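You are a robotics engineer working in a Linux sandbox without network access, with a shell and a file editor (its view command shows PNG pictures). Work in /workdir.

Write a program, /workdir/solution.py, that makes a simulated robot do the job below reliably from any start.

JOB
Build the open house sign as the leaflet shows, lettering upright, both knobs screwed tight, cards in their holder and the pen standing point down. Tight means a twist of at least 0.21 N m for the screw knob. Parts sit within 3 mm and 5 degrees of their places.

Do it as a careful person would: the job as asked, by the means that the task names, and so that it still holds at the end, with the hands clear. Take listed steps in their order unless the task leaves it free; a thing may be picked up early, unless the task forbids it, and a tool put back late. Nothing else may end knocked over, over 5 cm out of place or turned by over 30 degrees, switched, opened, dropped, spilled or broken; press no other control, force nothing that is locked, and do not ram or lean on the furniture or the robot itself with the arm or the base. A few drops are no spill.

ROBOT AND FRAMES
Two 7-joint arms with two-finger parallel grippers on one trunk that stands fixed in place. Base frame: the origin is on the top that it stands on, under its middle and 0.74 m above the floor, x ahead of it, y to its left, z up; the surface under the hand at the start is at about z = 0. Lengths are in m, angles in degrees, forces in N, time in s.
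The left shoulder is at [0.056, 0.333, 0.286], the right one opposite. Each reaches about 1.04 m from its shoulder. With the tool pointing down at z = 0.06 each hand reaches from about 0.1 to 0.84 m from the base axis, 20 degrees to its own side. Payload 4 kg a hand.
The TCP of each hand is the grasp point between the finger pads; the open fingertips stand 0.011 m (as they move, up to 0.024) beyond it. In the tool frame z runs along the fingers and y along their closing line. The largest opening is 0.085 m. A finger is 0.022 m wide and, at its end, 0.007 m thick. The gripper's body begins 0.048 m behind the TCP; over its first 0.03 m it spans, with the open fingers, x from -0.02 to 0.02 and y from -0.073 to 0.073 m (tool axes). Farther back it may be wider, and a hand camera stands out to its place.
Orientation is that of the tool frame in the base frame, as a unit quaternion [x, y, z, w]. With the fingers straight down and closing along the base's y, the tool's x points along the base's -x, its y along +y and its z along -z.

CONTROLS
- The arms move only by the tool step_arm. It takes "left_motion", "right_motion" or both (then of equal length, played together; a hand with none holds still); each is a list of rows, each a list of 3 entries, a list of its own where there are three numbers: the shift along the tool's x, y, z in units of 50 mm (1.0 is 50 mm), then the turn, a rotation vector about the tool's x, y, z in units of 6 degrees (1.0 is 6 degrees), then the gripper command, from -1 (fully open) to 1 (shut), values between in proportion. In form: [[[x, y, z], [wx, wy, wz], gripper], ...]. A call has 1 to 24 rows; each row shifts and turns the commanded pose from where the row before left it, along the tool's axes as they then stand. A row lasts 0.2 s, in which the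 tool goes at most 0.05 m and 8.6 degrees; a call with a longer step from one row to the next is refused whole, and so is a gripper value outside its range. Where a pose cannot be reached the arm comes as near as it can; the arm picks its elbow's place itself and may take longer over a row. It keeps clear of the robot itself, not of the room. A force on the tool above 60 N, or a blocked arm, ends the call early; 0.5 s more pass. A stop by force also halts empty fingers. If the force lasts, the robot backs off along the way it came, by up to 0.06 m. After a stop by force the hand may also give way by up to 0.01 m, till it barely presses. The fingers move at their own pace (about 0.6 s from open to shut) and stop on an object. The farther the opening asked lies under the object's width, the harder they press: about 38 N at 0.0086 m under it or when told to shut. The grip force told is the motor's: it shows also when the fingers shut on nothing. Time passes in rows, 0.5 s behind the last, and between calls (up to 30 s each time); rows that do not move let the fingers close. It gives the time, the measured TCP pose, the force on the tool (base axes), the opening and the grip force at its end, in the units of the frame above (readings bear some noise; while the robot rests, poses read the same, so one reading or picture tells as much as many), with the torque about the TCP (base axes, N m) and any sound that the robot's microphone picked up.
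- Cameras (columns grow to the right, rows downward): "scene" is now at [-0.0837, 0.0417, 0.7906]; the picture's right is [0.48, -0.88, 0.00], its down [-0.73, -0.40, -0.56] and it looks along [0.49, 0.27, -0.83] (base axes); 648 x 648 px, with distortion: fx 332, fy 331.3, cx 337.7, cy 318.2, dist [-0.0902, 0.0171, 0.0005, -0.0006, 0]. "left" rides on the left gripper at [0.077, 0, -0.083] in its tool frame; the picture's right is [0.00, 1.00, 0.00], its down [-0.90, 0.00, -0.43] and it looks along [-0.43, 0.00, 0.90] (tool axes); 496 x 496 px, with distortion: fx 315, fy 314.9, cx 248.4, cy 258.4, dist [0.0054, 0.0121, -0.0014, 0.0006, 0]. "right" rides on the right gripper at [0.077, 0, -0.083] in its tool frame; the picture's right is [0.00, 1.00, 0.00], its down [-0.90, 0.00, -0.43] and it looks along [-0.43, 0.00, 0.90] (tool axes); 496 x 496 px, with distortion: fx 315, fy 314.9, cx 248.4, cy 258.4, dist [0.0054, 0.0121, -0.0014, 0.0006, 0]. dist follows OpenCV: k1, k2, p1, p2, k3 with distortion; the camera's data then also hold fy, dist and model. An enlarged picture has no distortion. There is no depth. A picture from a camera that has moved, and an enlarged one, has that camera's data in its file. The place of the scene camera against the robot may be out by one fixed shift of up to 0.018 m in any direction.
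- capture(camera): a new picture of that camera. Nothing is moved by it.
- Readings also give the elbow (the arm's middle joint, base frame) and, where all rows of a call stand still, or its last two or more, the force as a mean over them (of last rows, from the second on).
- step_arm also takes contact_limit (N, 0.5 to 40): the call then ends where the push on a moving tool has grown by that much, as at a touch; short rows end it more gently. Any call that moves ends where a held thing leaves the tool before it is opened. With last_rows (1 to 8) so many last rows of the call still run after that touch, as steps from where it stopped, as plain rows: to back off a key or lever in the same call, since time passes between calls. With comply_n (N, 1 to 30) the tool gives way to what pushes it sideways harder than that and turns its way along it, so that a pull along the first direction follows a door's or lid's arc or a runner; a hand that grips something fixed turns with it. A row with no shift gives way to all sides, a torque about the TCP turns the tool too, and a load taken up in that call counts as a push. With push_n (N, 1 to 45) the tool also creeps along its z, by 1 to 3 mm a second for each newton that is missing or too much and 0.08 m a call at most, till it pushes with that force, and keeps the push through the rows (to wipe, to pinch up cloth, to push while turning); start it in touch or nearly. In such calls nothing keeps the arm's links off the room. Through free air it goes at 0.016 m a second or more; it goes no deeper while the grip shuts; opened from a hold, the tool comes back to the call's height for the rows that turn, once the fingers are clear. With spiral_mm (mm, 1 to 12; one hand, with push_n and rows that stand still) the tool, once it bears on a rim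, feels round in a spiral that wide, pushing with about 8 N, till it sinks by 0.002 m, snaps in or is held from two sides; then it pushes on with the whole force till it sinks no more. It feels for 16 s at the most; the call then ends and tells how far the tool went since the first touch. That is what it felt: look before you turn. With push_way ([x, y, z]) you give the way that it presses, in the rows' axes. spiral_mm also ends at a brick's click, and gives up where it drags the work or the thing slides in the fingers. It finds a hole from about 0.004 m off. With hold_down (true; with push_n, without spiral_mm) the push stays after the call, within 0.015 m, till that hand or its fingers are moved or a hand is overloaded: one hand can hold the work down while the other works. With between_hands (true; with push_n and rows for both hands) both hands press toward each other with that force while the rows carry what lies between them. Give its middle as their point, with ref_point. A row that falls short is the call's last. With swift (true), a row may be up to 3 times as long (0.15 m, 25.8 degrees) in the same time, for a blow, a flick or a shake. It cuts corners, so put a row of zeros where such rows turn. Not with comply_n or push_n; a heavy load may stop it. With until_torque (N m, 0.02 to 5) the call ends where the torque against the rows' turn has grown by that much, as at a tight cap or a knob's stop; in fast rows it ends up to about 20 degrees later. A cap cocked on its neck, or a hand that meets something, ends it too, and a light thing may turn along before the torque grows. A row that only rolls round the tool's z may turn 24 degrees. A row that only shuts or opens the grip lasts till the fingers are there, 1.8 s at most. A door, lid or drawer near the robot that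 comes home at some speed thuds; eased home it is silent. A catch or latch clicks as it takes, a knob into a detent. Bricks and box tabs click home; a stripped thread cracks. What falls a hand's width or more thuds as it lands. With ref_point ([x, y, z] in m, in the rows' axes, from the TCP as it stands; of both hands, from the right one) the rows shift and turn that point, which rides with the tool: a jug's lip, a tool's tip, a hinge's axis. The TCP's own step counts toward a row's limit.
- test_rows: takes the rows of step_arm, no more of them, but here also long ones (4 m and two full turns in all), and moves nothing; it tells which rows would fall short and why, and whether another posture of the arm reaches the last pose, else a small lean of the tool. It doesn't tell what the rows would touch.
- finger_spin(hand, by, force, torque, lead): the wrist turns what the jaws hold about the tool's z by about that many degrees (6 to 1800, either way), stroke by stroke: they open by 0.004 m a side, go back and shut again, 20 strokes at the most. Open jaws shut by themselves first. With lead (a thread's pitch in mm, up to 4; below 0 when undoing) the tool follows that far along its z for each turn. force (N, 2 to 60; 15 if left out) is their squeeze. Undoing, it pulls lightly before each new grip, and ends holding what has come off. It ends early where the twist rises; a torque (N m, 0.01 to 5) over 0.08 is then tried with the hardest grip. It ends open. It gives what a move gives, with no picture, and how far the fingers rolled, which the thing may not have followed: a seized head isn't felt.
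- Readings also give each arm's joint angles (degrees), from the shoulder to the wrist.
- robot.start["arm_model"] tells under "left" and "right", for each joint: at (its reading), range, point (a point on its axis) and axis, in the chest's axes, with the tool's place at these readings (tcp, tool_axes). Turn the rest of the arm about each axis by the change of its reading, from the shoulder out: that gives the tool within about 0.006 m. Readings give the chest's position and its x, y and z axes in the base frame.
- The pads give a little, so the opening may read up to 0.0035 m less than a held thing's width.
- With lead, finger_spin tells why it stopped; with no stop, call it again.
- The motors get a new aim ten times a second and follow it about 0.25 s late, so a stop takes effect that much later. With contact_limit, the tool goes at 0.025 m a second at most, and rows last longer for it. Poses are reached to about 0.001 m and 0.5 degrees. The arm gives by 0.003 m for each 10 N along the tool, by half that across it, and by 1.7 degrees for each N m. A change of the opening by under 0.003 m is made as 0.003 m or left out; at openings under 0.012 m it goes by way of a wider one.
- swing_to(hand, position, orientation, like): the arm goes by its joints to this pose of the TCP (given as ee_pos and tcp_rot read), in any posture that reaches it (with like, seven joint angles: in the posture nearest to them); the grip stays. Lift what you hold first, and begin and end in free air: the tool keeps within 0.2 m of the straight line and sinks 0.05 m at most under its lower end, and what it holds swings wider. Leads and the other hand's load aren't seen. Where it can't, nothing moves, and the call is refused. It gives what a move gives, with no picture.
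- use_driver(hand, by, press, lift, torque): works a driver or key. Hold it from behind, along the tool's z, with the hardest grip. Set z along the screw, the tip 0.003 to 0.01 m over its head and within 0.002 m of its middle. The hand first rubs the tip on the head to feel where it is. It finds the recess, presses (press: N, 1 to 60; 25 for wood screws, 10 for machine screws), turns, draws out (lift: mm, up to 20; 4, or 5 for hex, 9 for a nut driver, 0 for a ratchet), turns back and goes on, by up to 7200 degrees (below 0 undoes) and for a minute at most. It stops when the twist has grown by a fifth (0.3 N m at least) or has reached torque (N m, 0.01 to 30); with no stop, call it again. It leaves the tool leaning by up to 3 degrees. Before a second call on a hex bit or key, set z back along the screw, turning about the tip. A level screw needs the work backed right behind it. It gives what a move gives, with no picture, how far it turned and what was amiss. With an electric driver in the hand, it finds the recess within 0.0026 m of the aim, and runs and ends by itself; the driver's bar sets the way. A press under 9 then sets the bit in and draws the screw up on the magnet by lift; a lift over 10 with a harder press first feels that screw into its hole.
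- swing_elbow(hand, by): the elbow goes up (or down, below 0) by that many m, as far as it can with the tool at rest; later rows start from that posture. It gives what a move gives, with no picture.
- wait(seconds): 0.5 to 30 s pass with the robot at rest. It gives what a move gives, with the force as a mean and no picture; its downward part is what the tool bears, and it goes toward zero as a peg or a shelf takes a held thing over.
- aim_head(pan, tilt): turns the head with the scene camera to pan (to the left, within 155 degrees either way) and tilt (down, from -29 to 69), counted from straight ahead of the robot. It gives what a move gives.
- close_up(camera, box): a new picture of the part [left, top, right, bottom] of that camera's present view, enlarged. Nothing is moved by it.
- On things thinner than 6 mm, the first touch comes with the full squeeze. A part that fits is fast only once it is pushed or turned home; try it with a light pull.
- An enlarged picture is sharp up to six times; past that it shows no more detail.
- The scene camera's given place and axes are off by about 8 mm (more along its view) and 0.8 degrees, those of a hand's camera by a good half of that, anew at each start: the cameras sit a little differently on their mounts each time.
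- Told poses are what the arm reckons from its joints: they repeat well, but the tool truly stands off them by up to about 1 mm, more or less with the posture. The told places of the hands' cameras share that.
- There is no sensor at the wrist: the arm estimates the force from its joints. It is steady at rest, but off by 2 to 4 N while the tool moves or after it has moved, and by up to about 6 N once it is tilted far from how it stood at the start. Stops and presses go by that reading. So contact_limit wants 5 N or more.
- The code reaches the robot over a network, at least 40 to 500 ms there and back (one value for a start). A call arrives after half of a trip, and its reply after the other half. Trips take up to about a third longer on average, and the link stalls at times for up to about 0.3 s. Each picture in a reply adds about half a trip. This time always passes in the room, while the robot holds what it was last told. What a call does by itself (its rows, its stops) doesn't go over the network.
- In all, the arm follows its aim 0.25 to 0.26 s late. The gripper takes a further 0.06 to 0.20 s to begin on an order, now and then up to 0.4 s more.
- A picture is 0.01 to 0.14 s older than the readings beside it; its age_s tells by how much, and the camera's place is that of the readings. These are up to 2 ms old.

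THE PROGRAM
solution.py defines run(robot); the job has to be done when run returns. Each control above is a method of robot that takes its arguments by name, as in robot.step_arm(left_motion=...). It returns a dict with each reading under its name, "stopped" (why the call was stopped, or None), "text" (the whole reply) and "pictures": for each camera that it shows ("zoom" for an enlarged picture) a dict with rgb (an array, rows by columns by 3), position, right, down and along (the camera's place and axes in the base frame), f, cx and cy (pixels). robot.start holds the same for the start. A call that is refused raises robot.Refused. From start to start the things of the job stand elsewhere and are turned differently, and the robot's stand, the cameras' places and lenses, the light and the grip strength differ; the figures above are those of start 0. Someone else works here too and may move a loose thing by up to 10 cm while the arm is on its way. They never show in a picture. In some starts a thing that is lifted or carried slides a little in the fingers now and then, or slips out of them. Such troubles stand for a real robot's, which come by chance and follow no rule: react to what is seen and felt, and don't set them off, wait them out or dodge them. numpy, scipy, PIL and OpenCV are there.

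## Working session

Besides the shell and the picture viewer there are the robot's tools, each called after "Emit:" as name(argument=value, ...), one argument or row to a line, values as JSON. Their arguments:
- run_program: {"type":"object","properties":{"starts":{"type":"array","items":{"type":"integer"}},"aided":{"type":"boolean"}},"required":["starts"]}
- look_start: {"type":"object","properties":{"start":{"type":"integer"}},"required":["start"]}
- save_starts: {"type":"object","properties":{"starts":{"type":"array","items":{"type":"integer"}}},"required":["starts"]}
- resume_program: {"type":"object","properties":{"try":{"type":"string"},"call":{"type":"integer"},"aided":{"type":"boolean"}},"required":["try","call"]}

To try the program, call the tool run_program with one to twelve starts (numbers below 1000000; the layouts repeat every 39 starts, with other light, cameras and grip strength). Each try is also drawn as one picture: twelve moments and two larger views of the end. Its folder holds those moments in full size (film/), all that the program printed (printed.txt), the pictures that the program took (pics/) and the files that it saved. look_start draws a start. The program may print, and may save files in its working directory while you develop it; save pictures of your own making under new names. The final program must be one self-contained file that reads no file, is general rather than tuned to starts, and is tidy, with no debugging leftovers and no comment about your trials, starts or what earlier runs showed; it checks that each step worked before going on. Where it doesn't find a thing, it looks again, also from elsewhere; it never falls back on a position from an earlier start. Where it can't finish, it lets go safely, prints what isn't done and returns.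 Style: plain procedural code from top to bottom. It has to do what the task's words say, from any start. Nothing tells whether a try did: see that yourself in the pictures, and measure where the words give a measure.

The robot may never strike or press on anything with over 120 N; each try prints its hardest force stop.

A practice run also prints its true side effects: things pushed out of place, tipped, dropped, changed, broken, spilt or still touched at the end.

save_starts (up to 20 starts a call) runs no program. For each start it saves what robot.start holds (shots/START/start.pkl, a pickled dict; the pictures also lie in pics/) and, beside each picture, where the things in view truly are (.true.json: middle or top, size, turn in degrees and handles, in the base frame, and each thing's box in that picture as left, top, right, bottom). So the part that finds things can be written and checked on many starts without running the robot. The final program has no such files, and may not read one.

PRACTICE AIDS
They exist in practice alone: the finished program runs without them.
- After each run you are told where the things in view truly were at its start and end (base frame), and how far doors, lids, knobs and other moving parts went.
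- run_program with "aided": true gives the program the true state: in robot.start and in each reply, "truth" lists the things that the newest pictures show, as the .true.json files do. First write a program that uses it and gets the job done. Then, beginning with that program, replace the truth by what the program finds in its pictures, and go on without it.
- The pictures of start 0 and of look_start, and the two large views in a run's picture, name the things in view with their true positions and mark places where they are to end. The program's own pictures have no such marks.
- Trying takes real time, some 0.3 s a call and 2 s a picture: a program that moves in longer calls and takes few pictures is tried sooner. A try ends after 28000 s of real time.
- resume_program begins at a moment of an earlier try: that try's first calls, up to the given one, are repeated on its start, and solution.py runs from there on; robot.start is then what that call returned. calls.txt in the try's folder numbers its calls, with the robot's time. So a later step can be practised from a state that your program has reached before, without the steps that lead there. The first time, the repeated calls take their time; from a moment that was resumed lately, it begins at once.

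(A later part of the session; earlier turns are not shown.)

```bash
cd /workdir && cat src/f_see.py src/g_find.py
```

```text
# ---------------------------------------------------------------- pictures

# Colours as log red/green, log blue/green and log brightness, less the mat's; and how much they vary.
COLOURS = {
    'grey': ([0, 0, -0.03], [0.04, 0.045, 0.17]),
    'wood': ([0.18, -0.27, 0.4], [0.05, 0.08, 0.4]),
    'walnut': ([0.18, -0.07, 0.05], [0.07, 0.06, 0.3]),
    'white': ([0.03, -0.05, 0.6], [0.04, 0.05, 0.38]),
    'black': ([0.02, 0, -0.8], [0.06, 0.06, 0.33]),
    'brass': ([0.27, -1.05, 0], [0.15, 0.3, 0.7]),
    'green': ([-0.42, -0.33, -0.1], [0.17, 0.12, 0.4]),
    'red': ([0.8, 0, 0], [0.27, 0.12, 0.4]),
    'blue': ([-0.22, 0.38, 0], [0.12, 0.16, 0.4]),
    'teal': ([-0.8, 0.02, -0.1], [0.3, 0.08, 0.4]),
}
WARMTH_OF_SHADE = np.float32([0.12, -0.11, 0])

lenses = {}  # by camera: its error against the told pose, the doubt (m) that is left, and the mat's tint in it


def fill_hull(image, uv, value):
    corners = np.round(np.clip(uv, -20000, 20000)).astype(np.int32)
    cv2.fillConvexPoly(image, cv2.convexHull(corners), value)


def blind_spots(camera):
    """The parts of the left arm that may be in a camera's way, as groups of balls in the base frame."""
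    readings = hand['readings']
    balls = balls_at(readings['left_grip_width']).astype(float)
    y, z = balls[:, 1].copy(), balls[:, 2].copy()
    balls[:, :3] = apply(tool_pose(), balls[:, :3])
    groups = [balls[(side * y >= 0) & (z > -0.085)] for side in (-1, 1)]
    if camera == 'scene':
        joints = [SHOULDER * [1, 1, 0], SHOULDER, readings['left_elbow'], balls[-1, :3]]
        groups += [np.c_[[a, b], [radius, radius]] for a, b, radius in zip(joints, joints[1:], (0.055, 0.07, 0.07))]
        groups.append(balls[z < -0.075])
    return groups


def make_view(picture, camera, blind):
    """A picture made ready for use; 'open' marks where the arm is not in the way."""
    rgb = picture['rgb'].astype(np.float32)
    image = cv2.GaussianBlur(np.sqrt(rgb + 10) / 5, (0, 0), 0.8)
    logs = np.log(cv2.GaussianBlur(rgb, (0, 0), 0.8) + 8)
    view = dict(image=image, faint=max(1.5 * np.median(norm(image[:, 2:] - image[:, :-2])), 0.025),
                tint=np.dstack([logs[..., 0] - logs[..., 1], logs[..., 2] - logs[..., 1], logs.mean(2)]),
                camera=camera, told=told_pose(picture), f=picture['f'],
                centre=np.array([picture['cx'], picture['cy']]), open=np.zeros(rgb.shape[:2], np.uint8))
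    palm = int(picture['cy'] + 0.7 * picture['f']) if camera == 'left' else len(rgb)
    view['open'][3:min(palm, len(rgb) - 3), 3:-3] = 1
    for balls in blind:
        rims = balls[:, None, :3] + (balls[:, None, 3:] + lenses[camera]['doubt']) * unit(grid(*[[-1, 0, 1]] * 3))
        points = apply(into_camera(view), rims.reshape(-1, 3))
        fill_hull(view['open'], project(view, points[points[:, 2] > 0.015]), 0)
    return view


def look(camera, points=None, margin=0.012):
    """A picture with the arm at rest, enlarged to the given points."""
    first = hand['robot'].start['pictures'][camera]
    size = full = len(first['rgb'])
    corner = np.zeros(2)
    if points is not None:
        told = tool_pose() @ MOUNT if camera == 'left' else told_pose(first)
        seen = apply(inv(told @ lenses[camera]['error']), points)
        uv = project(dict(f=first['f'], centre=np.array([first['cx'], first['cy']])), seen)
        rim = margin * first['f'] / np.maximum(seen[:, 2:], 0.03)
        lo, hi = np.clip((uv - rim).min(0), 0, full), np.clip((uv + rim).max(0), 0, full)
        size = int(np.clip((hi - lo).max(), full / 6 + 1, full))
        corner = np.clip((lo + hi - size) / 2, 0, full - size)
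    left, top = (int(c) for c in corner)
    picture = hand['robot'].close_up(camera=camera, box=[left, top, left + size, top + size])['pictures']['zoom']
    return make_view(picture, camera, blind_spots(camera))


def told_pose(picture):
    axes = np.array([picture['right'], picture['down'], picture['along']]).T
    return frame(picture['position'], Rotation.from_matrix(axes).as_matrix())


def into_camera(view):
    return inv(view['told'] @ lenses[view['camera']]['error'])


def likeness(view, colour):
    """For each pixel, how surely it has the colour. Until the mat's tint is known: how much greyer it is than most."""
    mat = lenses[view['camera']]['tint']
    if mat is None:
        warmth = view['tint'][..., 0] - view['tint'][..., 1]
        return np.clip((np.percentile(warmth[view['open'] > 0], 75) - warmth) / 0.3, 0, 1)
    if 'fits' not in view:
        view['fits'] = {}
        for name, (mean, spread) in COLOURS.items():
            off = view['tint'] - mat - np.float32(mean)
            off += off[..., 2:] * WARMTH_OF_SHADE
            view['fits'][name] = (1 + off ** 2 @ np.float32(spread) ** -2 / 6) ** -4
    return view['fits'][colour] / (sum(view['fits'].values()) + 0.002)


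def known(*leave_out):
    return [thing for name, thing in things.items() if name not in leave_out and thing['pose'] is not None]


def body_points(name):
    return apply(things[name]['pose'], things[name]['kind']['skin'])


def racks():
    return [each for thing in things.values() for each in thing['rack']]


def screens(view, *leave_out):
    """What may hide a thing, as solids in the camera's frame."""
    solids = racks()
    for thing in known('mat', *leave_out):
        solids += placed(thing['pose'], thing['kind']['cores'])
    return placed(into_camera(view), solids)


def unclaimed(view, solids):
    """Marks the pixels that show neither the fingers nor one of the solids."""
    free = view['open'].copy()
    for S, half in solids:
        points = apply(into_camera(view), skeleton([(S, half)], 0.1))
        if (points[:, 2] > 0.02).sum() > 2:
            fill_hull(free, project(view, points[points[:, 2] > 0.02]), 0)
    return free.astype(np.float32)


def hulls(*leave_out):
    return [each for thing in known(*leave_out) for each in placed(thing['pose'], thing['kind']['hull'])]

# ---------------------------------------------------------------- finding things

def over(name, spots):
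    """How far spots (x, y) lie within the rim of a flat thing; below zero outside it."""
    S, half = placed(things[name]['pose'], things[name]['kind']['hull'])[0]
    return (half[:2] - np.abs((spots - S[:2, 3]) @ S[:2, :2])).min(-1)


def floor_at(spots):
    """The height of the table, the mat or the base at spots (x, y)."""
    z = np.zeros(len(spots))
    for name, top in (('mat', MAT_TOP), ('base', MAT_TOP + 0.026)):
        if things[name]['pose'] is not None:
            z[over(name, spots) > 0] = top
    return z


def resting(kind, rest, spots, yaws):
    """Poses of a part that rests so with its middle over the spots, turned by the yaws."""
    poses = np.tile(np.eye(4), (len(spots), 1, 1))
    poses[:, :3, :3] = turns(Z, yaws) @ rest[:3, :3]
    poses[:, :2, 3] = spots - (poses[:, :3, :3] @ kind['middle'])[:, :2]
    poses[:, 2, 3] = floor_at(spots) + rest[2, 3] - (kind['edges'][:, :3] @ rest[2, :3]).min()
    return poses


def outline_scores(kind, poses, maps, depth):
    """For each pose, how well and how evenly the part's colour lies inside its outline and not outside."""
    S, half = kind['outline']
    contrasts, shown, lengths = [], [], []
    for view, colour, free in maps:
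        M = (into_camera(view) @ poses @ S).astype(np.float32)
        sight = unit(-np.einsum('nji,nj->ni', M[:, :3, :3], M[:, :3, 3]))
        for axis, extent, direction in zip(np.eye(3), half, M.T[:3, :3].transpose(0, 2, 1)):
            across = np.cross(sight, axis)
            along = np.linspace(-0.7, 0.7, 2 + int(4 * extent / half.max()), dtype=np.float32) * np.float32(extent)
            for side in (-1, 1):
                rims = np.sign(side * across) * half + np.multiply.outer([-depth, depth], side * unit(across))
                rims = np.einsum('nij,snj->sni', M[:, :3, :3], rims.astype(np.float32)) + M[:, :3, 3]
                uv = project(view, rims[:, None] + along[:, None, None] * direction)
                counts = pick(free, uv).prod(0)
                within, without = pick(colour, uv)
                contrasts.append((counts * (within - without)).sum(0) / np.maximum(counts.sum(0), 1))
                shown.append(counts.mean(0))
                lengths.append(np.sqrt(norm(across) * extent))
    contrasts, shown, lengths = np.reshape([contrasts, shown, lengths], (3, len(maps), 6, -1))
    weights = shown * lengths / lengths.sum(1, keepdims=True)
    total = weights.sum((0, 1)) + 0.15
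    mean = (weights * contrasts).sum((0, 1)) / total
    uneven = (weights * np.maximum(mean - contrasts, 0)).sum((0, 1)) / total
    return (mean - 0.5 * uneven) * np.minimum(weights.sum(1).max(0) / 0.7, 1)


def by_silhouette(kind, near, maps):
    """The poses near a spot in which a part that may lie any way best covers the patch of its colour."""
    around = near[:2] + grid(*[steps(-0.008, 0.008, 0.004)] * 2)
    attitudes = [(0, 0), (180, 0), *grid([90, 125, 154], steps(0, 330, 30)), *grid([100], steps(15, 345, 30))]
    poses = np.array([resting(kind, turn(X, tilt), around, np.full(len(around), yaw)) for tilt, yaw in attitudes])
    scores = np.zeros(poses.shape[:2])
    for view, colour, free in maps:
        M = into_camera(view) @ poses
        lumps = [project(view, points @ M[..., :3, :3].swapaxes(2, 3) + M[..., None, :3, 3]) for points in kind['lumps']]
        corner = np.concatenate(lumps, 2).min((0, 1, 2))
        scale = 64 / (np.concatenate(lumps, 2) - corner).max()
        gain = cv2.warpAffine((colour - 0.3) * free, np.c_[np.eye(2), -corner] * scale, (64, 64))
        for k in np.ndindex(scores.shape):
            mask = np.zeros((64, 64), np.float32)
            for uv in lumps:
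                fill_hull(mask, (uv[k] - corner) * scale, 1)
            scores[k] += np.vdot(mask, gain)
    return [poses[k, np.argmax(scores[k])] for k in [*np.argsort(-scores.max(1))[:4], 0]]


def search(name, views, lies, near, radius, shunned=()):
    """The likeliest poses of a thing within a radius of a spot, going by its colour and outline; the best first."""
    kind = things[name]['kind']
    half = np.sort(kind['outline'][1])
    step = np.clip(half[1] / 4, 0.003, 0.02)
    claimed = [(S, size + 0.002) for S, size in [*hulls(name, 'mat', 'base'), *ROBOT_BODY, *shunned]]
    maps = [(view, cv2.GaussianBlur(likeness(view, kind['colour']), (0, 0), 0.7), unclaimed(view, claimed))
            for view in views]
    spots = grid(*(steps(c - radius, c + radius, step) for c in near[:2]))
    if name != 'mat':
        spots = spots[(norm(spots) > 0.075) & (over('mat', spots) > -ROOM_ROUND_MAT)]
    yaw_step = min(np.degrees(1.5 * step / half[2]), 15)
    found = []
    for rest in lies:
        middles = (resting(kind, rest, spots, np.zeros(len(spots))) @ np.r_[kind['middle'], 1])[:, :3]
        hints = np.zeros(len(spots))
        for view, colour, free in maps:
            seen = apply(into_camera(view), middles)
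            soft = cv2.GaussianBlur(colour * free, (0, 0), np.clip(0.6 * half[1] * view['f'] / seen[:, 2].mean(), 1, 30))
            hints += pick(soft * free, project(view, seen))
        yaws = np.arange(0, 360 if rest[2, 2] < 0.99 else 1 if kind['twins'] is ALL_ROUND else 180, yaw_step)
        best = np.argsort(-hints)[:min(30000 // len(yaws), 2000, np.count_nonzero(hints > 0.12))]
        if not len(best):
            continue
        trials = np.c_[np.repeat(spots[best], len(yaws), 0), np.tile(yaws, len(best))]
        scores = outline_scores(kind, resting(kind, rest, trials[:, :2], trials[:, 2]), maps, step)
        for _ in range(3):
            top = trials[np.argmax(scores)]
            alike = (norm(trials[:, :2] - top[:2]) < max(half[1], 0.015)) & (abs(wrap(trials[:, 2] - top[2])) < 30)
            scores[alike] = -1
            finer = top + grid(*[np.linspace(-1, 1, 7)] * 3) * [step, step, yaw_step]
            poses = resting(kind, rest, finer[:, :2], finer[:, 2])
            close = outline_scores(kind, poses, maps, 0.75 * step)
            found.append((close.max(), poses[np.argmax(close)]))
    found.sort(key=lambda each: -each[0])
    if found and kind['lumps']:
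        return [(found[0][0], pose) for pose in by_silhouette(kind, found[0][1][:3, 3], maps)]
    return found


def paint_match(name, pose, views):
    """For each of a thing's colours, how much of it shows where it should."""
    kind, matches = things[name]['kind'], []
    for colour, points in kind['paint']:
        values = [[0.0]]
        for view in views:
            M = into_camera(view) @ pose
            uv = project(view, apply(M, points))
            seen = ((pick(view['open'], uv) > 0) & ~hidden(inv(M)[:3, 3], points, [kind['outline']], -0.0004)
                    & ~hidden(np.zeros(3), apply(M, points), screens(view, name), -0.0004))
            values.append(pick(likeness(view, colour), uv[seen]))
        matches.append(np.concatenate(values).mean())
    return matches


def fit_thing(name, guess, views, sigma, reach, axes=None, hosts=()):
    """Lays a thing on its edges from a guess that is good to sigma (shifts and turns along the axes).

    The hosts may shift together over the table, and the head's view a little against the hand's. Gives the pose,
    the share of edges found, the match of the colours, a score from both, and the hosts' shift and share."""
    kind = things[name]['kind']
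    pivot = frame(apply(guess, kind['middle']), None if axes is None else axes[:3, :3])
    rest = inv(pivot) @ guess

    def placing(view, host):
        M, head = into_camera(view), view['camera'] == 'scene'
        if host:
            return lambda x: M @ shifted(things[host]['pose'], x[6:9] + head * x[9:])
        return lambda x: M @ shifted(pivot, head * x[9:]) @ nudge(x) @ rest

    jobs = [(view, things[each or name]['kind'], placing(view, each), screens(view, each or name))
            for each in (None, *hosts) for view in views]
    slack = 0.001 * bool(hosts)
    x, tally = fit(jobs, [*sigma, slack, slack, 0, *[slack * (len(views) > 1)] * 3], reach)
    (points, found), (host_points, host_found) = tally[:len(views)].sum(0), tally[len(views):].sum(0)
    pose = pivot @ nudge(x) @ rest
    paint = paint_match(name, pose, views)
    return dict(pose=pose, points=points, share=found / (points + 3), paint=paint[0],
                score=found / (points + 20) + 0.3 * sum(paint) + kind['bias'] * (pose[2, 2] > 0.8),
                shift=x[6:9], host_share=host_found / (host_points + 3))


def best_fit(name, guesses, views, sigma, reach, axes=None):
    return max((fit_thing(name, guess, views, sigma, reach, axes) for guess in guesses), key=lambda each: each['score'])


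def levelled(kind, pose, lean=6, height=0.004):
    """The pose in which the part rests on what is under it, if that is near the given one; else None."""
    for rest in kind['lies'] + kind['rests']:
        for turned in (rest, rest @ turn(Z, 180), rest @ turn(Z, 90), rest @ turn(Z, -90)):
            up = pose[:3, :3] @ turned[2, :3]
            if kind['twins'] is ALL_ROUND and rest[2, 2] < 0.99:
                up = Z - pose[2, 2] * pose[:3, 2]
            if angle(up, Z) < lean:
                middle = apply(pose, kind['middle'])
                level = about(middle, turn(unit(np.cross(up, Z)), angle(up, Z))) @ pose
                gap = apply(level, kind['edges'][:, :3])[:, 2].min() - floor_at(middle[None, :2])[0] - rest[2, 3]
                if abs(gap) < height:
                    return shifted(level, -gap * Z)
    return None


def lookalikes(kind, pose):
    return [pose @ about(kind['middle'], T) for T in kind['lookalikes']]


def neighbours(kind, pose):
    """Poses that a fit may have missed: slid along the part's length, and the same laid level."""
    level = levelled(kind, pose, 30, 0.01)
    length = np.eye(3)[np.argmax(kind['outline'][1])]
    return [each @ frame(slide * length) for each in [pose] + [level] * (level is not None)
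            for slide in (0, -0.005, 0.005, -0.011, 0.011)]


def spot(name, views, near, radius, shunned=()):
    """Finds a thing roughly in pictures from afar. Tells whether it was found."""
    kind = things[name]['kind']
    things[name]['pose'] = None
    found = search(name, views, kind['lies'][:1], near, radius, shunned)
    if not found or found[0][0] < 0.35:
        found += search(name, views, kind['lies'][1:], near, radius, shunned)
        found.sort(key=lambda each: -each[0])
    if not found or found[0][0] < 0.12:
        return False
    guesses = [found[0][1]]
    if name in ('mat', 'base'):
        guesses = [shifted(guess, shift) for guess in lookalikes(kind, found[0][1])
                   for shift in grid([-0.005, 0, 0.005], [-0.005, 0, 0.005], [0])]
    things[name].update(pose=best_fit(name, guesses, views, [0.005, 0.005, 0, 0, 0, 3], 0.005)['pose'], sure=False)
    return True


def calibrate(views, names, sigma, reach, loose):
    """Finds the error of a camera's told pose from flat things, whose own places may be off by loose.

    Gives the share of their edges that was found."""
    def moved(name, x):
        dx, dy, yaw = x[6:].reshape(-1, 3)[names.index(name)]
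        return things[name]['pose'] @ nudge([dx, dy, 0, 0, 0, yaw])

    def placing(view, name):
        return lambda x: inv(nudge(x)) @ into_camera(view) @ moved(name, x)

    jobs = [(view, things[name]['kind'], placing(view, name), screens(view, name)) for view in views for name in names]
    x, tally = fit(jobs, [sigma] * 3 + [sigma * 100] * 3 + [loose, loose, loose * 200] * len(names), reach)
    lens = lenses[views[0]['camera']]
    lens['error'] = lens['error'] @ nudge(x)
    for name in names:
        things[name]['pose'] = moved(name, x)
    return tally[:, 1].sum() / (tally[:, 0].sum() + 3)


def calibrate_from_afar(views):
    """Calibrates a camera that may be far off, from a picture of the mat and one of the base. Tells if that worked."""
    lens, trials = lenses[views[0]['camera']], []
    for shift in grid(*[steps(-0.04, 0.04, 0.01)] * 2, [0]):
        lens['error'] = frame(shift)
        trials.append((calibrate(views[1:], ['base'], 0.01, 0.009, 0), lens['error']))
    lens['error'] = max(trials, key=lambda trial: trial[0])[1]
    calibrate(views, ['mat', 'base'], 0.015, 0.008, 0)
    lens.update(doubt=0.002, tint=mat_tint(views[:1]))
    return calibrate(views, ['mat', 'base'], 0.005, 0.003, 0) > 0.55


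def mat_tint(views):
    points = apply(things['mat']['pose'], grid(steps(-0.13, 0.13, 0.01), steps(-0.35, 0.35, 0.01), [MAT_TOP]))
    tints = []
    for view in views:
        uv = project(view, apply(into_camera(view), points))
        tints.append(pick(view['tint'], uv[pick(view['open'], uv) > 0]))
    return np.median(np.vstack(tints), 0)


def find_clutter(views):
    """Boxes round whatever is neither bare mat, bare table nor a known thing: low on the mat, high beside it."""
    cell, centre = 0.002, things['mat']['pose'][:2, 3]
    xs, ys = steps(-0.3, 0.3, cell) + centre[0], steps(-0.66, 0.66, cell) + centre[1]
    spots = grid(xs, ys)
    within = over('mat', spots)
    foreign, seen = np.abs(within) > 0.006, np.zeros(len(spots), bool)
    claimed = [(S, half + 0.004) for S, half in ROBOT_BODY + racks() + hulls('mat')]
    for view in views:
        uv = project(view, apply(into_camera(view), np.c_[spots, (within > 0) * MAT_TOP]))
        tint = pick(view['tint'], uv) - lenses['left']['tint']
        warm = tint[:, 0] - tint[:, 1]
        free = pick(unclaimed(view, claimed), uv) > 0
        foreign &= ~free | np.where(within > 0, warm > 0.18, warm < 0.15)
        seen |= free
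    mask = (foreign & seen).reshape(len(xs), len(ys)).astype(np.uint8)
    count, labels = cv2.connectedComponents(cv2.morphologyEx(mask, cv2.MORPH_CLOSE, np.ones((3, 3), np.uint8)))
    solids = []
    for label in range(1, count):
        cells = labels.ravel() == label
        on_mat = within[cells].mean() > 0
        middle, size, yaw = cv2.minAreaRect(spots[cells].astype(np.float32))
        if cells.sum() >= (3 if on_mat else 100):
            top = 0.021 if on_mat else 0.15 if cells.sum() * cell ** 2 > 0.4 * size[0] * size[1] else 0.01
            half = np.array(size) / 2 + 0.002
            solids.append(solid([*-half, 0], [*half, top], frame([*middle, 0]) @ turn(Z, yaw)))
    return solids
```

```bash
cd /workdir && cat src/h_plan.py dev.py off.py
```

```text
# ---------------------------------------------------------------- choosing grasps and places

PICK_PLAY, RELEASE_PLAY, REGRASP_COST = 0.013, 0.009, 8.0


def make_place(pose, entry=0.0, hosts=(), aside=(0, 0, 0), cost=0.0, give=6.0, axial=False):
    """A pose for a part.

    entry: how deep it sinks into its hosts; aside: a step out from under an overhang; give: how far it may lean
    as it goes in; axial: it is to be screwed on."""
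    way = [0 * Z, (entry + 0.014) * Z]
    if any(aside):
        way[1:] = (entry + 0.008) * Z, (entry + 0.014) * Z + aside
    return dict(pose=pose, entry=entry, hosts=hosts, way=np.array(way), cost=cost, give=give, axial=axial)


def tool_costs(tools, widths, place, play, solids):
    """What it costs to have the hand at these poses, and to come and go there; infinite where it cannot be."""
    costs = 0.7 * (1 - tools[:, 2, 2] ** 2) / tools[:, 2, 2] ** 2 + 6 * tools[:, 2, 1] ** 2
    way = np.vstack([place['way'], place['way'][-1] + 0.1 * Z])
    for shift in way:
        costs += strain(shifted(tools, shift)) * (1 if shift[2] == 0 else 0.3)
    gaps = np.where(costs < np.inf, 0.04, 0)
    stops = [(way[0], 0)] + [(shift, play) for a, b in zip(way, way[1:])
                             for shift in np.linspace(a, b, 1 + int(np.ceil(norm(b - a) / 0.02)), endpoint=False)]
    for shift, wider in stops:
        live = gaps > 0.001
        if live.any():
            gaps[live] = np.minimum(gaps[live], clearance(shifted(tools[live], shift), balls_at(widths[live] + wider), solids))
    return np.where(gaps > 0.001, costs + (np.maximum(0.008 - gaps, 0) / 0.0025) ** 2, np.inf)


def place_costs(name, place, play, grasps, widths):
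    """The cost of each grasp with the part at the place, and the tool's pose for it."""
    twins = np.array(things[name]['kind']['twins'])
    tools = place['pose'] @ twins[:, None] @ grasps
    costs = np.full(tools.shape[:2], np.inf)
    fair = (tools[..., 2, 2] < (-0.96 if place['axial'] else -0.45)) & (np.abs(tools[..., 2, 1]) < 0.5)
    if fair.any():
        costs[fair] = tool_costs(tools[fair], np.broadcast_to(widths, fair.shape)[fair], place, play, obstacles(name))
        costs[fair] += norm(tools[fair][:, :3, 0] - hand['aim'][:3, 0]) * 0.4
    if place['axial']:
        costs += 50 * (1 + tools[..., 2, 2]) + 400 * norm(grasps[:, :2, 3])
    best = np.argmin(costs, 0)
    return costs.min(0) + place['cost'], tools[best, np.arange(len(grasps))]


def free_spots(name, count=6):
    """Level spots on or by the mat with room for a part and a hand, away from where the sign is built."""
    radius = norm(things[name]['kind']['hull'][0][1])
    spots = grid(steps(-0.22, 0.22, 0.01), steps(-0.45, 0.45, 0.01)) + things['mat']['pose'][:2, 3]
    within = over('mat', spots)
    spots = spots[(np.abs(within) > radius + 0.005) & (within > -radius - 0.025)]
    tools = np.array([frame([*at, z + 0.025]) @ DOWN for at, z in zip(spots, floor_at(spots))])
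    solids = [(S, half) for S, half in obstacles(name) if S[2, 3] + half[2] > MAT_TOP + 0.001]
    solids.append(solid([-0.065, -0.125, 0], [0.065, 0.125, 0.2], things['base']['pose']))
    room = clearance(tools, np.array([[0, 0, 0.01, radius + 0.005], [0, 0, -0.12, 0.06]]), solids, -1)
    merit = np.minimum(room, 0.02) + 0.01 * (floor_at(spots) > 0) - 0.05 * abs(norm(spots - SHOULDER[:2]) - 0.45)
    chosen = []
    while len(chosen) < count and merit.max() > -0.5:
        chosen.append(spots[np.argmax(merit)])
        merit[norm(spots - chosen[-1]) < 0.08] = -1
    return chosen


def resting_places(name, rests):
    kind, places = things[name]['kind'], []
    for at in free_spots(name):
        for rest in rests:
            yaws = np.arange(0, 360 / len(kind['twins']) if rest[2, 2] > 0.99 else 360, 30.0)
            cost = 2.0 * (over('mat', at) < 0) + 3 * norm(at - things[name]['pose'][:2, 3])
            places += [make_place(pose, cost=cost) for pose in resting(kind, rest, np.tile(at, (len(yaws), 1)), yaws)]
    return places


def whence(name, goals):
    """The place from which a part is to be taken."""
    thing = things[name]
    near = min(goals, key=lambda goal: norm(goal['pose'][:3, 3] - thing['pose'][:3, 3]))
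    if near['hosts'] and norm(near['pose'][:2, 3] - thing['pose'][:2, 3]) < 0.015:
        sunk = max(near['pose'][2, 3] + near['entry'] - thing['pose'][2, 3], 0)
        return make_place(thing['pose'], sunk, aside=(near['way'][-1] - near['way'][1]) * [1, 1, 0])
    return make_place(thing['pose'], 0.03)


def add_rests(name, onward):
    """Adds places to put the part down on its way, with what it costs to get from them to a goal."""
    kind, rests = things[name]['kind'], resting_places(name, things[name]['kind']['rests'])
    at_rest = np.array([place_costs(name, rest, PICK_PLAY, kind['grasps'], kind['widths'])[0] for rest in rests])
    best = np.min(onward['costs'], 0)
    for _ in range(3):
        by_rest = at_rest + (at_rest + kind['costs'] + best).min(1, keepdims=True) + REGRASP_COST
        best = np.minimum(best, by_rest.min(0))
    onward['places'] += rests
    onward['costs'] += list(by_rest)


def plan_move(name, goals, onward):
    """Chooses a grasp and where to put the part: at a goal, or at a rest from which the goal is in reach.

    onward keeps what has been worked out about the goals and rests from call to call. Where there is no room for
    a square grip, the part is gripped askew, and the fingers turn it as they close."""
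    thing, kind = things[name], things[name]['kind']
    grasps = kind['grasps'], kind['widths']
    if not onward:
        onward.update(places=list(goals), grasp=[],
                      costs=[place_costs(name, goal, RELEASE_PLAY, *grasps)[0] for goal in goals])
    for skew, tip, wider in kind['skews']:
        start, openings = whence(name, goals), np.minimum(kind['widths'] + PICK_PLAY + wider, WIDEST)
        askew = turn(Z, skew) @ turn(unit(np.cross(Z, thing['pose'][:3, 2])), tip)
        start['pose'] = about(apply(thing['pose'], kind['middle']), askew) @ thing['pose']
        costs, tools = place_costs(name, start, PICK_PLAY + wider, *grasps)
        costs += kind['costs'] + thing['doubts']
        costs[clearance(tools, balls_at(openings), placed(thing['pose'], kind['cores']), -1) < 0.0015] = np.inf
        if np.min(costs + onward['costs']) > 3 * REGRASP_COST and len(onward['places']) == len(goals) and kind['rests']:
            add_rests(name, onward)
        totals = costs + onward['costs']
        totals[:, onward['grasp']] -= 4
        place, grasp = np.unravel_index(np.argmin(totals), totals.shape)
        if totals[place, grasp] < np.inf:
            onward['grasp'] = [grasp]
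            return dict(tool=tools[grasp], grasp=grasp, width=kind['widths'][grasp], opening=openings[grasp],
                        askew=wider > 0, start=start, place=onward['places'][place], cost=totals[place, grasp])
    raise NoGrip('there is no way to grip the ' + name)


def place_for_load(places):
    """The best of the places for the part as it sits in the hand, with its pose there; None if none will do."""
    name, within = hand['load']
    width = np.array([grip_width()])
    options = [place_costs(name, place, RELEASE_PLAY, inv(within)[None], width) + (place,) for place in places]
    cost, tool, place = min(options, key=lambda option: option[0][0], default=([np.inf], None, None))
    return dict(place, pose=tool[0] @ within) if cost[0] < np.inf else None


def leaning_place(place):
    """The part's pose at the place, leaning within its give if the hand needs that; None if that is not enough."""
    name, within = hand['load']
    width = np.array([grip_width()] * 5)
    leans = np.array([0, 0.5, -0.5, 1, -1]) * place['give']
    poses = np.array([about(place['pose'][:3, 3], turn(hand['aim'][:3, 1], lean)) @ place['pose'] for lean in leans])
    costs = tool_costs(poses @ inv(within), width, place, RELEASE_PLAY, obstacles(name))
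    costs += 8 * (leans / place['give']) ** 2
    return poses[np.argmin(costs)] if costs.min() < np.inf else None

# ================= development hooks
import pickle, time, os, traceback
OUT=open('log.txt','w'); np.set_printoptions(precision=2,suppress=True,linewidth=220)
DEV=dict(calls=0,truth=[],n=0,pics=0)
TRUE={'first post':'grooved post','second post':'grooved post','green strip':'green sign strip','red panel':'red sign panel','blue strip':'blue sign strip','rail':'cap rail','first knob':'screw knob','second knob':'screw knob','holder':'card holder','cards':'business card pack','pen':'guest pen','base':'sign base'}
def say(*a): print('%3d %5.1f'%(DEV['calls'],hand['readings']['t']),*a,file=OUT,flush=True)
def brief(name,pose):
    k=things[name]['kind']; m=apply(pose,k['middle']+([0,0,0.001] if 'post' in name else 0))
    s='(%.4f %.4f %.4f y%.1f t%.1f)'%(*m,heading(pose[:3,1] if abs(pose[2,2])>.8 else pose[:3,2]),angle(pose[:3,2],Z))
    c=[t for t in DEV['truth'] if t['name']==TRUE.get(name)]
    if c:
        t=min(c,key=lambda t:norm(m-t['centre'])); s+=' err%s T[y%g t%g]'%(((m-t['centre'])*1e3).round(1),t['yaw'],t['tilt'])
    return s
def mm(T): return (offset(T)*[1e3,1e3,1e3,1,1,1]).round(1)
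class Spy:
    def __init__(s,r): s.r=r; s.start=r.start; s.Refused=r.Refused
    def __getattr__(s,k):
        def f(**a):
            try: out=getattr(s.r,k)(**a)
            except s.r.Refused as e: DEV['calls']+=1; say('REFUSED',k,e); raise
            DEV['calls']+=1
            if out.get('truth'): DEV['truth']=out['truth']
            if k=='close_up': DEV['pics']+=1
            if out.get('stopped'): say('   stop:',k,'contact' if 'as much as was asked' in out['stopped'] else out['stopped'][:110],'F',out.get('left_wrist_force'),'w',out.get('left_grip_width'))
            if k=='finger_spin': say('   spin:',out.get('fingers rolled'),out['left_ee_pos'],out['left_ft_torque'])
            if k.startswith('swing'): say('   swing',hand['readings']['left_joint angles'],'->',out['left_joint angles'])
            snd=[v for kk,v in out.items() if 'sound' in kk or 'heard' in kk]
            if snd: say('   SOUND',snd)
            return out
        return f
def hook(name,after=None,before=None):
    f=globals()[name]
    def g(*a,**k):
        if before: before(*a,**k)
        t=time.process_time()
        try: r=f(*a,**k)
        except Trouble as e:
            if not getattr(e,'said',0): say('TROUBLE in',name,':',e); e.said=1
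            raise
        DEV['dt']=time.process_time()-t
        if after: after(r,*a,**k)
        return r
    globals()[name]=g
_make_view=make_view
VIEWS={}
def make_view(picture,camera,blind):
    v=_make_view(picture,camera,blind); v['id']=DEV['calls']; VIEWS[v['id']]=(camera,[b.astype(np.float32) for b in blind],dict(lenses[camera])); return v
def state():
    return dict(things={n:{k:v for k,v in t.items() if k!='kind'} for n,t in things.items()},clutter=list(clutter),hand={k:v for k,v in hand.items() if k not in('robot','readings')},width=hand['readings']['left_grip_width'],truth=DEV['truth'],call=DEV['calls'],lenses={k:dict(v) for k,v in lenses.items()})
REC=[]; DEV['depth']=0
def show_fit(r,name,guesses,views,sigma,reach,axes=None,hosts=()):
    if len(views)<3: say('   fit',name,'pic',views[0]['id'],'n',len(guesses),'sh %.2f p %.2f'%(r['share'],r['paint']),brief(name,r['pose']),'host %.2f'%r['host_share'] if hosts else '')
    REC.append(dict(state(),what='fit',name=name,result=r,guesses=guesses,views=[v['id'] for v in views],sigma=sigma,reach=reach,axes=axes,hosts=hosts))
def bf_after(*a): DEV['depth']=0; show_fit(*a)
hook('best_fit',bf_after,lambda *a:DEV.update(depth=1))
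hook('fit_thing',lambda r,name,guess,*a:DEV['depth'] or show_fit(r,name,[guess],*a))
hook('spot',lambda r,name,*a:say('spot',name,r and brief(name,things[name]['pose']),'%.1fs'%DEV['dt']))
hook('calibrate',lambda r,v,*a:len(v)==1 or say('calibrate %.2f'%r,mm(lenses[v[0]['camera']]['error']),brief('base',things['base']['pose']) if things['base']['pose'] is not None else ''))
def tl(T): return '(%.3f %.3f %.3f lean %.0f cam %.0f)'%(*T[:3,3],angle(T[:3,2],-Z),heading(T[:3,0]))
def plan_after(r,name,goals,onward):
    say('plan',name,'cost %.1f'%r['cost'],'tool',tl(r['tool']),'grasp',mm(things[name]['kind']['grasps'][r['grasp']])[:3],'to',r['place']['pose'][:3,3].round(3).tolist(),'t%.0f'%angle(r['place']['pose'][:3,2],Z),'%.1fs'%DEV['dt'])
hook('plan_move',plan_after,lambda name,goals,onward:REC.append(dict(state(),what='plan',name=name,goals=goals)))
def ml_before(*a): DEV['within']=hand['load'][1]
hook('measure_load',lambda r,*a:say('load moved',mm(hand['load'][1]@inv(DEV['within'])),'host shift',r if r is None else (r*1e3).round(1),'w',hand['readings']['left_grip_width']),ml_before)
hook('lower_into',lambda r,*a:say('lowered short %.1f'%(r*1e3),tl(tool_pose()),'F',hand['readings']['left_wrist_force']))
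hook('bring',None,lambda name,*a:(say('=== bring',name),REC.append(dict(state(),what='bring',name=name))))
hook('set_opening',lambda r,w:say('grip %.3f -> %.4f'%(w,r),hand['readings']['left_finger_force']))
hook('in_place',lambda r,name,goals:things[name]['moved'] and say('in place' if r else 'NOT IN PLACE',name,mm(inv(min(goals,key=lambda g:norm(g['pose'][:3,3]-things[name]['pose'][:3,3]))['pose'])@things[name]['pose'])))
for _n in ('take','put','move','route','locate','inspect'): hook(_n)
_run=run
def resume(robot):
    import glob
    d,call=open('/workdir/resume.txt').read().split(); d=glob.glob('/workdir/runs/'+d+'*')[0]
    r=[r for r in pickle.load(open(d+'/rec.pkl','rb'))[0] if r['call']==int(call) and r['what'] in('bring','plan')][0]
    first=pickle.load(open(d+'/first.pkl','rb')); pickle.dump(first,open('first.pkl','wb'))
    kit=make_kit(); things.update({n:dict({'tight':False}|t,kind=kit[n],doubts=0.0,done=n in ORDER[:ORDER.index(r['name'])] and t['moved']) for n,t in r['things'].items()})
    clutter[:]=r['clutter']; lenses.update(r['lenses']); hand.update({'way out':[]}|r['hand'],robot=robot,readings=robot.start)
    robot.start=dict(robot.start,pictures=first); DEV['calls']=int(call)
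    try: build()
    except Trouble as e: say('STOPPED',e)
    follow([raised(hand['aim'], 0.38)], contact_limit=20)
def run(robot):
    try:
        if robot.start['t']>0: resume(Spy(robot))
        else: pickle.dump(robot.start['pictures'],open('first.pkl','wb')); _run(Spy(robot))
    except Exception: traceback.print_exc(file=OUT); OUT.flush(); raise
    finally:
        T={}
        for cam in ('left','scene'):
            for t in robot.capture(camera=cam).get('truth',[]): T[t['name'],tuple(t['centre'])]=t
        pickle.dump(list(T.values()),open('end.pkl','wb'))
        pickle.dump((REC,VIEWS),open('rec.pkl','wb')); say('END cpu %.0f pics %d'%(time.process_time(),DEV['pics']))
_print=print
def print(*a,**k):
    if k: _print(*a,**k)
    else: say('PRINT',*a)
# offline helpers: exec(open('off.py').read())
import glob
for f in sorted(glob.glob('/workdir/src/[a-z]_*.py')): exec(compile(open(f).read(),f,'exec'))
import pickle,json,sys,time
from PIL import Image
np.set_printoptions(precision=3,suppress=True,linewidth=200)
hand.update(load=None)
def loadpic(path):
    p=json.load(open(path[:-4]+'.json')); p['rgb']=np.array(Image.open(path).convert('RGB')); return p
def rgb_of(view): return (view['image']*5)**2-10
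def overlay(view,items,scale=1,step=4):
    rgb=rgb_of(view)
    im=np.clip(rgb*(220/np.percentile(rgb,99))*(0.6+0.4*view['open'][...,None]),0,255).astype(np.uint8)
    im=cv2.resize(im,None,fx=scale,fy=scale,interpolation=cv2.INTER_CUBIC)
    for model,M,screens in items:
        pts,al=edge_points(view,model,M,screens,step)
        for u,v in (project(view,apply(M,pts))+0.5)*scale-0.5: cv2.circle(im,(int(u*16),int(v*16)),10,(0,255,255),-1,cv2.LINE_AA,4)
    return im
def show_all(view,scale=1,step=4):
    return overlay(view,[(t['kind'],into_camera(view)@t['pose'],screens(view,n)) for n,t in things.items() if t['pose'] is not None],scale,step)
def tile(ims,cols,out,size=None):
    if size: ims=[cv2.resize(m,(size,size),interpolation=cv2.INTER_AREA) for m in ims]
    h,w=ims[0].shape[:2]; W=np.zeros((h*((len(ims)+cols-1)//cols),w*cols,3),np.uint8)
    for i,m in enumerate(ims): W[h*(i//cols):h*(i//cols+1),w*(i%cols):w*(i%cols+1)]=m
    Image.fromarray(W).save(out)
def brief(name,pose):
    k=things[name]['kind']; m=apply(pose,k['middle'])
    return '(%.4f %.4f %.4f yaw %.1f tilt %.1f)'%(*m,heading(pose[:3,1]),angle(pose[:3,2],Z))
KIT=None
def openrun(d):
    global RUN,REC,PICS,KIT,VIEWS
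    RUN=sorted(glob.glob('/workdir/runs/'+d+'*'))[0]; REC,VIEWS=pickle.load(open(RUN+'/rec.pkl','rb'))
    ids=[int(l.split()[0]) for l in open(RUN+'/calls.txt') if 'close_up' in l]
    files=sorted(glob.glob(RUN+'/pics/*_zoom.png'),key=lambda f:int(f.split('/')[-1].split('_')[0]))
    PICS=dict(zip(ids[::-1],files[::-1]))
    KIT=KIT or make_kit()
def restore(r):
    hand['aim']=np.eye(4)
    things.clear(); things.update({n:dict(t,kind=KIT[n]) for n,t in r['things'].items()})
    clutter[:]=r['clutter']; lenses.update({k:dict(v) for k,v in r['lenses'].items()}); hand.update(r['hand']); hand['readings']={'left_grip_width':r['width']}
def view_at(i):
    cam,blind,lens=VIEWS[i]; keep=lenses.get(cam); lenses[cam]=lens
    v=make_view(loadpic(PICS[i]),cam,blind); v['id']=i; lenses[cam]=keep or lens; return v
def fits(i): return [r for r in REC if r['what']=='fit' and i in r['views']]
def shot(i,k=-1,others=False):
    r=fits(i)[k]; restore(r); v=view_at(i); things[r['name']]['pose']=r['result']['pose']
    names=[n for n in things if things[n]['pose'] is not None] if others else [r['name'],*r['hosts']]
    im=overlay(v,[(things[n]['kind'],into_camera(v)@things[n]['pose'],screens(v,n)) for n in names],1,6)
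    cv2.putText(im,'%d %.2f'%(i,r['result']['share']),(5,30),0,1,(255,255,0),2); return im
```

```bash
cd /workdir && sed -n 1,290p src/i_job.py
```

```text
# ---------------------------------------------------------------- looking closely

LOOSE = ('first knob', 'second knob', 'holder', 'cards')


def camera_over(spot, height, yaw):
    """The tool's pose with the camera looking straight down at a spot."""
    return frame([*spot[:2], height]) @ turn(Z, yaw) @ DOWN @ turn(Z, 90) @ inv(MOUNT)


def view_of(target, distance, yaw, slant=0):
    """An easy, clear pose of the tool from which the camera looks at a point, turned and slanted about as asked."""
    options = grid(steps(-180, 165, 15), steps(-40, 40, 10))
    tools = np.array([about(target, turn(Z, a) @ turn(Y, b)) @ camera_over(target, target[2] + distance, 0)
                      for a, b in options])
    costs = strain(tools) + (wrap(options[:, 0] - yaw) / 30) ** 2 + ((options[:, 1] - slant) / 15) ** 2
    costs += 20 * hidden(target + 0.015 * Z, (tools @ MOUNT)[:, :3, 3], obstacles())
    costs[clearance(tools, carried_balls(), obstacles()) < 0.025] = np.inf
    if costs.min() == np.inf:
        raise Trouble('there is no place to look from')
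    return tools[np.argmin(costs)]


def look_from(tool, points=None):
    travel(tool)
    settle()
    return look('left', points)


def look_around(round_number):
    """Pictures of the whole work area in front of the left arm; each round from other places."""
    turn_by, radius = [(0, 0.36), (20, 0.3), (-20, 0.42)][round_number % 3]
    views = []
    for bearing, yaw in ((50, -90), (3, 180), (-50, 90)):
        spot = SHOULDER + apply(turn(Z, bearing + turn_by), (radius + 0.04 * (bearing != 3)) * X)
        views.append(look_from(camera_over(spot, 0.55, yaw + turn_by)))
    return views


def calibrate_hand_camera():
    """Finds the mat, the base and the camera's true place on the hand. Gives the pictures of the whole work area."""
    for round_number in range(3):
        lenses['left'] = dict(error=np.eye(4), doubt=0.005, tint=None)
        things['mat']['pose'] = things['base']['pose'] = None
        views = look_around(round_number)
        if not spot('mat', views, SHOULDER + 0.3 * X, 0.3):
            continue
        lenses['left']['tint'] = mat_tint(views)
        by_tint = [dict(view, image=view['tint'][..., :2].copy(), faint=0.1) for view in views]
        calibrate(by_tint, ['mat'], 0.007, 0.03, 0.007)
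        if (spot('base', views, things['mat']['pose'][:3, 3], 0.35)
                and calibrate(views, ['mat', 'base'], 0.003, 0.005, 0.003) > 0.6):
            return views
    raise Trouble('the mat and the base were not found')


def calibrate_head_camera():
    """Finds the head camera's true place from the mat and the base, with the arm out of its way."""
    for bearing in (55, 75, 35):
        lenses['scene'] = dict(error=np.eye(4), doubt=0.015, tint=None)
        travel(camera_over(SHOULDER + apply(turn(Z, bearing), 0.4 * X), 0.55, bearing - 140))
        settle()
        if calibrate_from_afar([look('scene', body_points(name), 0.05) for name in ('mat', 'base')]):
            return
    raise Trouble('the head camera does not show the base')


def survey():
    """Finds the mat, the base, the cameras' true places, the parts and whatever else stands about."""
    views = calibrate_hand_camera()
    for name in list(things)[2:]:
        spot(name, views, things['mat']['pose'][:3, 3], 0.5)
        note_rack(name)
    near = [look_from(view_of(things['base']['pose'][:3, 3], 0.25, yaw, slant), body_points('base'))
            for yaw, slant in ((90, 0), (180, -30), (-90, -10))]
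    calibrate(near + views, ['base'], 0.003, 0.004, 0.003)
    calibrate(near + views, ['mat', 'base'], 0.002, 0.001, 0.002)
    lenses['left']['doubt'] = 0.0015
    calibrate_head_camera()
    for name in list(things)[:1:-1]:
        if things[name]['pose'] is None or name in LOOSE:
            locate(name)
    clutter[:] = find_clutter(views)


def note_rack(name):
    """A part that stands upright and was never moved stands in its rack, if its kind has one."""
    thing = things[name]
    if thing['kind']['rack'] and not thing['moved'] and thing['pose'] is not None and thing['pose'][2, 2] > 0.99:
        if name.endswith(('strip', 'panel')) and thing['pose'][:3, 0] @ things['base']['pose'][:3, 0] < 0:
            thing['pose'] = thing['pose'] @ turn(Z, 180)
        thing['rack'] = placed(thing['pose'], thing['kind']['rack'])
        thing['home'] = make_place(thing['pose'], max(S[2, 3] + half[2] for S, half in thing['rack']) - body_points(name)[:, 2].min())


def look_at(name, distance=0.26):
    """Goes to where the camera has a thing, as far as its place is known, in the middle of its view."""
    at = apply(things[name]['pose'], things[name]['kind']['middle'])
    travel(view_of(at, distance, heading(at - SHOULDER) + 180, -20))


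def locate(name):
    """Measures a thing from above. If it is not where it was thought to be, looks round there, then everywhere."""
    thing, shunned = things[name], []
    move([raised(hand['aim'], 0.1)], pace=0.03)
    for attempt in range(6):
        if thing['pose'] is not None:
            look_at(name)
            if inspect(name):
                return
            at = apply(thing['pose'], thing['kind']['middle'])
            shunned = [solid(at - 0.03, at + 0.03)] * (attempt in (2, 4))
        if attempt == 0 and thing['pose'] is not None:
            look_at(name, 0.45)
            settle()
            spot(name, [look('left')], at, 0.2)
        elif attempt < 5:
            spot(name, look_around(attempt), things['mat']['pose'][:3, 3], 0.55, shunned)
    raise Trouble('the %s was not found' % name)


def both_views(points, margin):
    settle()
    return [look(camera, points, margin) for camera in ('left', 'scene')]


def convincing(found):
    return found['share'] > 0.5 and found['share'] + found['paint'] > 0.85


def inspect(name):
    """Measures a thing with both cameras from where the hand is now. Tells whether it was seen."""
    thing = things[name]
    kind, expected = thing['kind'], thing['pose']
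    views = both_views(body_points(name), 0.012 if thing['sure'] else 0.03)
    found = fit_thing(name, expected, views, [0.002] * 3 + [2] * 3, 0.003)
    if not thing['sure'] or found['share'] < 0.7 or not convincing(found):
        near = search(name, views, kind['lies'], apply(expected, kind['middle']), 0.04)
        starts = [expected] + [pose for score, pose in near[:5 if kind['lumps'] else 2] if score > 0.6 * near[0][0]]
        guesses = [guess for start in starts for guess in lookalikes(kind, start)]
        other = best_fit(name, guesses, views, [0.004, 0.004, 0.0015, 3, 3, 6], 0.005)
        other = best_fit(name, neighbours(kind, other['pose']), views, [0.004, 0.004, 0.0015, 3, 3, 6], 0.005)
        other = fit_thing(name, other['pose'], views, [0.003] * 3 + [4] * 3, 0.002)
        found = other if other['score'] > found['score'] + 0.05 * thing['sure'] else found
    level = levelled(kind, found['pose'])
    if level is not None:
        other = fit_thing(name, level, views, [0.003, 0.003, 0, 0, 0, 3], 0.004)
        found = other if other['score'] > found['score'] - 0.15 else found
    thing['sure'] = convincing(found)
    if thing['sure']:
        thing['pose'] = found['pose']
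        note_rack(name)
    return thing['sure']


def confirm(name):
    """Checks with the hand's camera that a thing is still where it was measured, and trims that place."""
    thing = things[name]
    settle()
    found = fit_thing(name, thing['pose'], [look('left', body_points(name))], [0.001, 0.001, 0, 0, 0, 1], 0.003)
    thing['sure'] = convincing(found)
    if thing['sure']:
        thing['pose'] = found['pose']
    return thing['sure']


def measure_load(hosts=()):
    """Measures how the part sits in the fingers. Gives the shift by which its hosts look to be off.

    Gives None if the part is not seen to sit squarely in the fingers."""
    name, within = hand['load']
    thing = things[name]
    thing['pose'] = hand['aim'] @ within
    views = both_views(body_points(name), 0.025)
    check_load()
    tool, sigma = views[0]['told'] @ inv(MOUNT), [0.002, 0.0004, 0.002, 0.4, 2, 0.4]
    thing['pose'] = tool @ thing['gripped']
    found = fit_thing(name, thing['pose'], views, sigma, 0.003, tool, hosts)
    if found['share'] < 0.7:
        slips = grid([-0.006, 0, 0.006], [0], [0, 0.006, 0.012], [0], [-20, -10, 0, 10, 20], [0])
        pads = frame(0.012 * Z)
        guesses = [tool @ pads @ nudge(slip) @ inv(pads) @ thing['gripped'] for slip in slips] + [tool @ within]
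        thing['pose'] = best_fit(name, guesses, views, sigma, 0.005, tool)['pose']
        other = fit_thing(name, thing['pose'], views, sigma, 0.002, tool, hosts)
        found = other if other['score'] > found['score'] + 0.08 else found
    if found['share'] < 0.45 or abs(grip_width() - thing['width']) > WIDTH_DOUBT:
        return None
    thing['pose'] = found['pose']
    hand['load'] = name, inv(tool) @ found['pose']
    if hosts and found['host_share'] < 0.3:
        raise Trouble('the %s is not where it was' % ' or the '.join(hosts))
    return found['shift'] * (found['host_share'] > 0.5)


# ---------------------------------------------------------------- taking and placing

TWIST, PITCH = 0.29, 1.25  # N m, mm
WIDTH_DOUBT = 0.0035


def still_held():
    return grip_width() > 0.4 * things[hand['load'][0]]['width']


def check_load():
    if not still_held():
        raise Trouble('the %s has slipped out of the fingers' % hand['load'][0])


def hover_over(name, tool, width):
    """The tool's pose raised until the fingers are well above a part."""
    lowest = apply(tool, balls_at(width)[:, :3])[:, 2].min()
    return shifted(tool, Z * (body_points(name)[:, 2].max() + 0.028 - lowest))


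def approach(name, goals):
    """Goes over a part and measures it from there. Gives the plan for gripping it."""
    onward, seen = {}, False
    for _ in range(6):
        plan = plan_move(name, goals, onward)
        tool, leave = plan['tool'], plan['start']['way'][-1]
        hover = raised(shifted(hover_over(name, tool, plan['width']), leave * [1, 1, 0]), tool[2, 3] + leave[2])
        off = offset(inv(hand['aim']) @ hover)
        hand['opening'] = plan['opening']
        if seen and norm(off[:3]) < 0.025 and norm(off[3:]) < 16:
            move([hover])
            return plan
        travel(hover)
        seen = confirm(name) or inspect(name)
        if not seen:
            locate(name)
    raise Trouble('the %s could not be measured' % name)


def take(name, goals):
    """Grips a part and lifts it. Gives the place where it is to go."""
    thing, plan = things[name], approach(name, goals)
    grasps = thing['kind']['grasps']
    thing['doubts'] = thing['doubts'] + 2.0 * (norm((grasps - grasps[plan['grasp']]).reshape(-1, 16)) < 0.3)
    way = [shifted(plan['tool'], shift) for shift in plan['start']['way']]
    hand['way out'] = way[1:]
    move(way[:0:-1])
    follow(way[:1], contact_limit=10)
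    if norm(hand['aim'][:3, 3] - plan['tool'][:3, 3]) > 0.002:
        raise Trouble('the fingers met something on the way to the ' + name)
    thing.update(width=plan['width'], moved=True, gripped=inv(plan['tool']) @ plan['start']['pose'])
    if not -WIDTH_DOUBT < set_opening(0) - plan['width'] < WIDTH_DOUBT + 0.008 * plan['askew']:
        set_opening(plan['opening'])
        raise Trouble('the %s is not rightly between the fingers' % name)
    hand['load'] = name, thing['gripped']
    move(way[1:], pace=0.015)
    hand['way out'] = []
    return plan['place']


def holding_at(pose):
    return pose @ inv(hand['load'][1])


def lower_into(place, seat):
    """Lowers the part to its seat. Gives how far short of the seat it stopped."""
    if place['entry'] > 0.04:
        if follow([holding_at(shifted(seat, Z * (place['entry'] - 0.036)))], contact_limit=7):
            return place['entry']
        before = hand['load'][1]
        if measure_load() is None or norm(offset(inv(before) @ hand['load'][1])[3:]) > 2:
            return place['entry']
    follow([holding_at(shifted(seat, -0.003 * Z))], contact_limit=7)
    return (tool_pose() @ hand['load'][1])[2, 3] - seat[2, 3]


def twist_knob(degrees, **options):
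    """Turns the held knob about its own axis, clockwise from above."""
    follow([about(apply(hand['aim'], hand['load'][1][:3, 3]), turn(Z, -degrees)) @ hand['aim']], **options)
    hand['aim'] = tool_pose()


def lower_by_touch():
    lowest = apply(hand['aim'], balls_at(grip_width())[:, :3])[:, 2].min()
    follow([shifted(hand['aim'], -lowest * Z)], contact_limit=6)


def put(name, place):
    """Carries the part to a place, lines it up and lowers it until it is seated, or has started on its thread."""
    way, entry = place['way'], place['entry']
    enough = 0.0095 if place['axial'] else np.clip(0.3 * entry, 0.003, 0.006) if entry else np.inf
    travel(holding_at(shifted(place['pose'], way[-1] + 0.015 * Z * (not entry))))
    hand['way out'] = [holding_at(shifted(place['pose'], shift)) for shift in way[1:]]
    if len(way) > 2:
```

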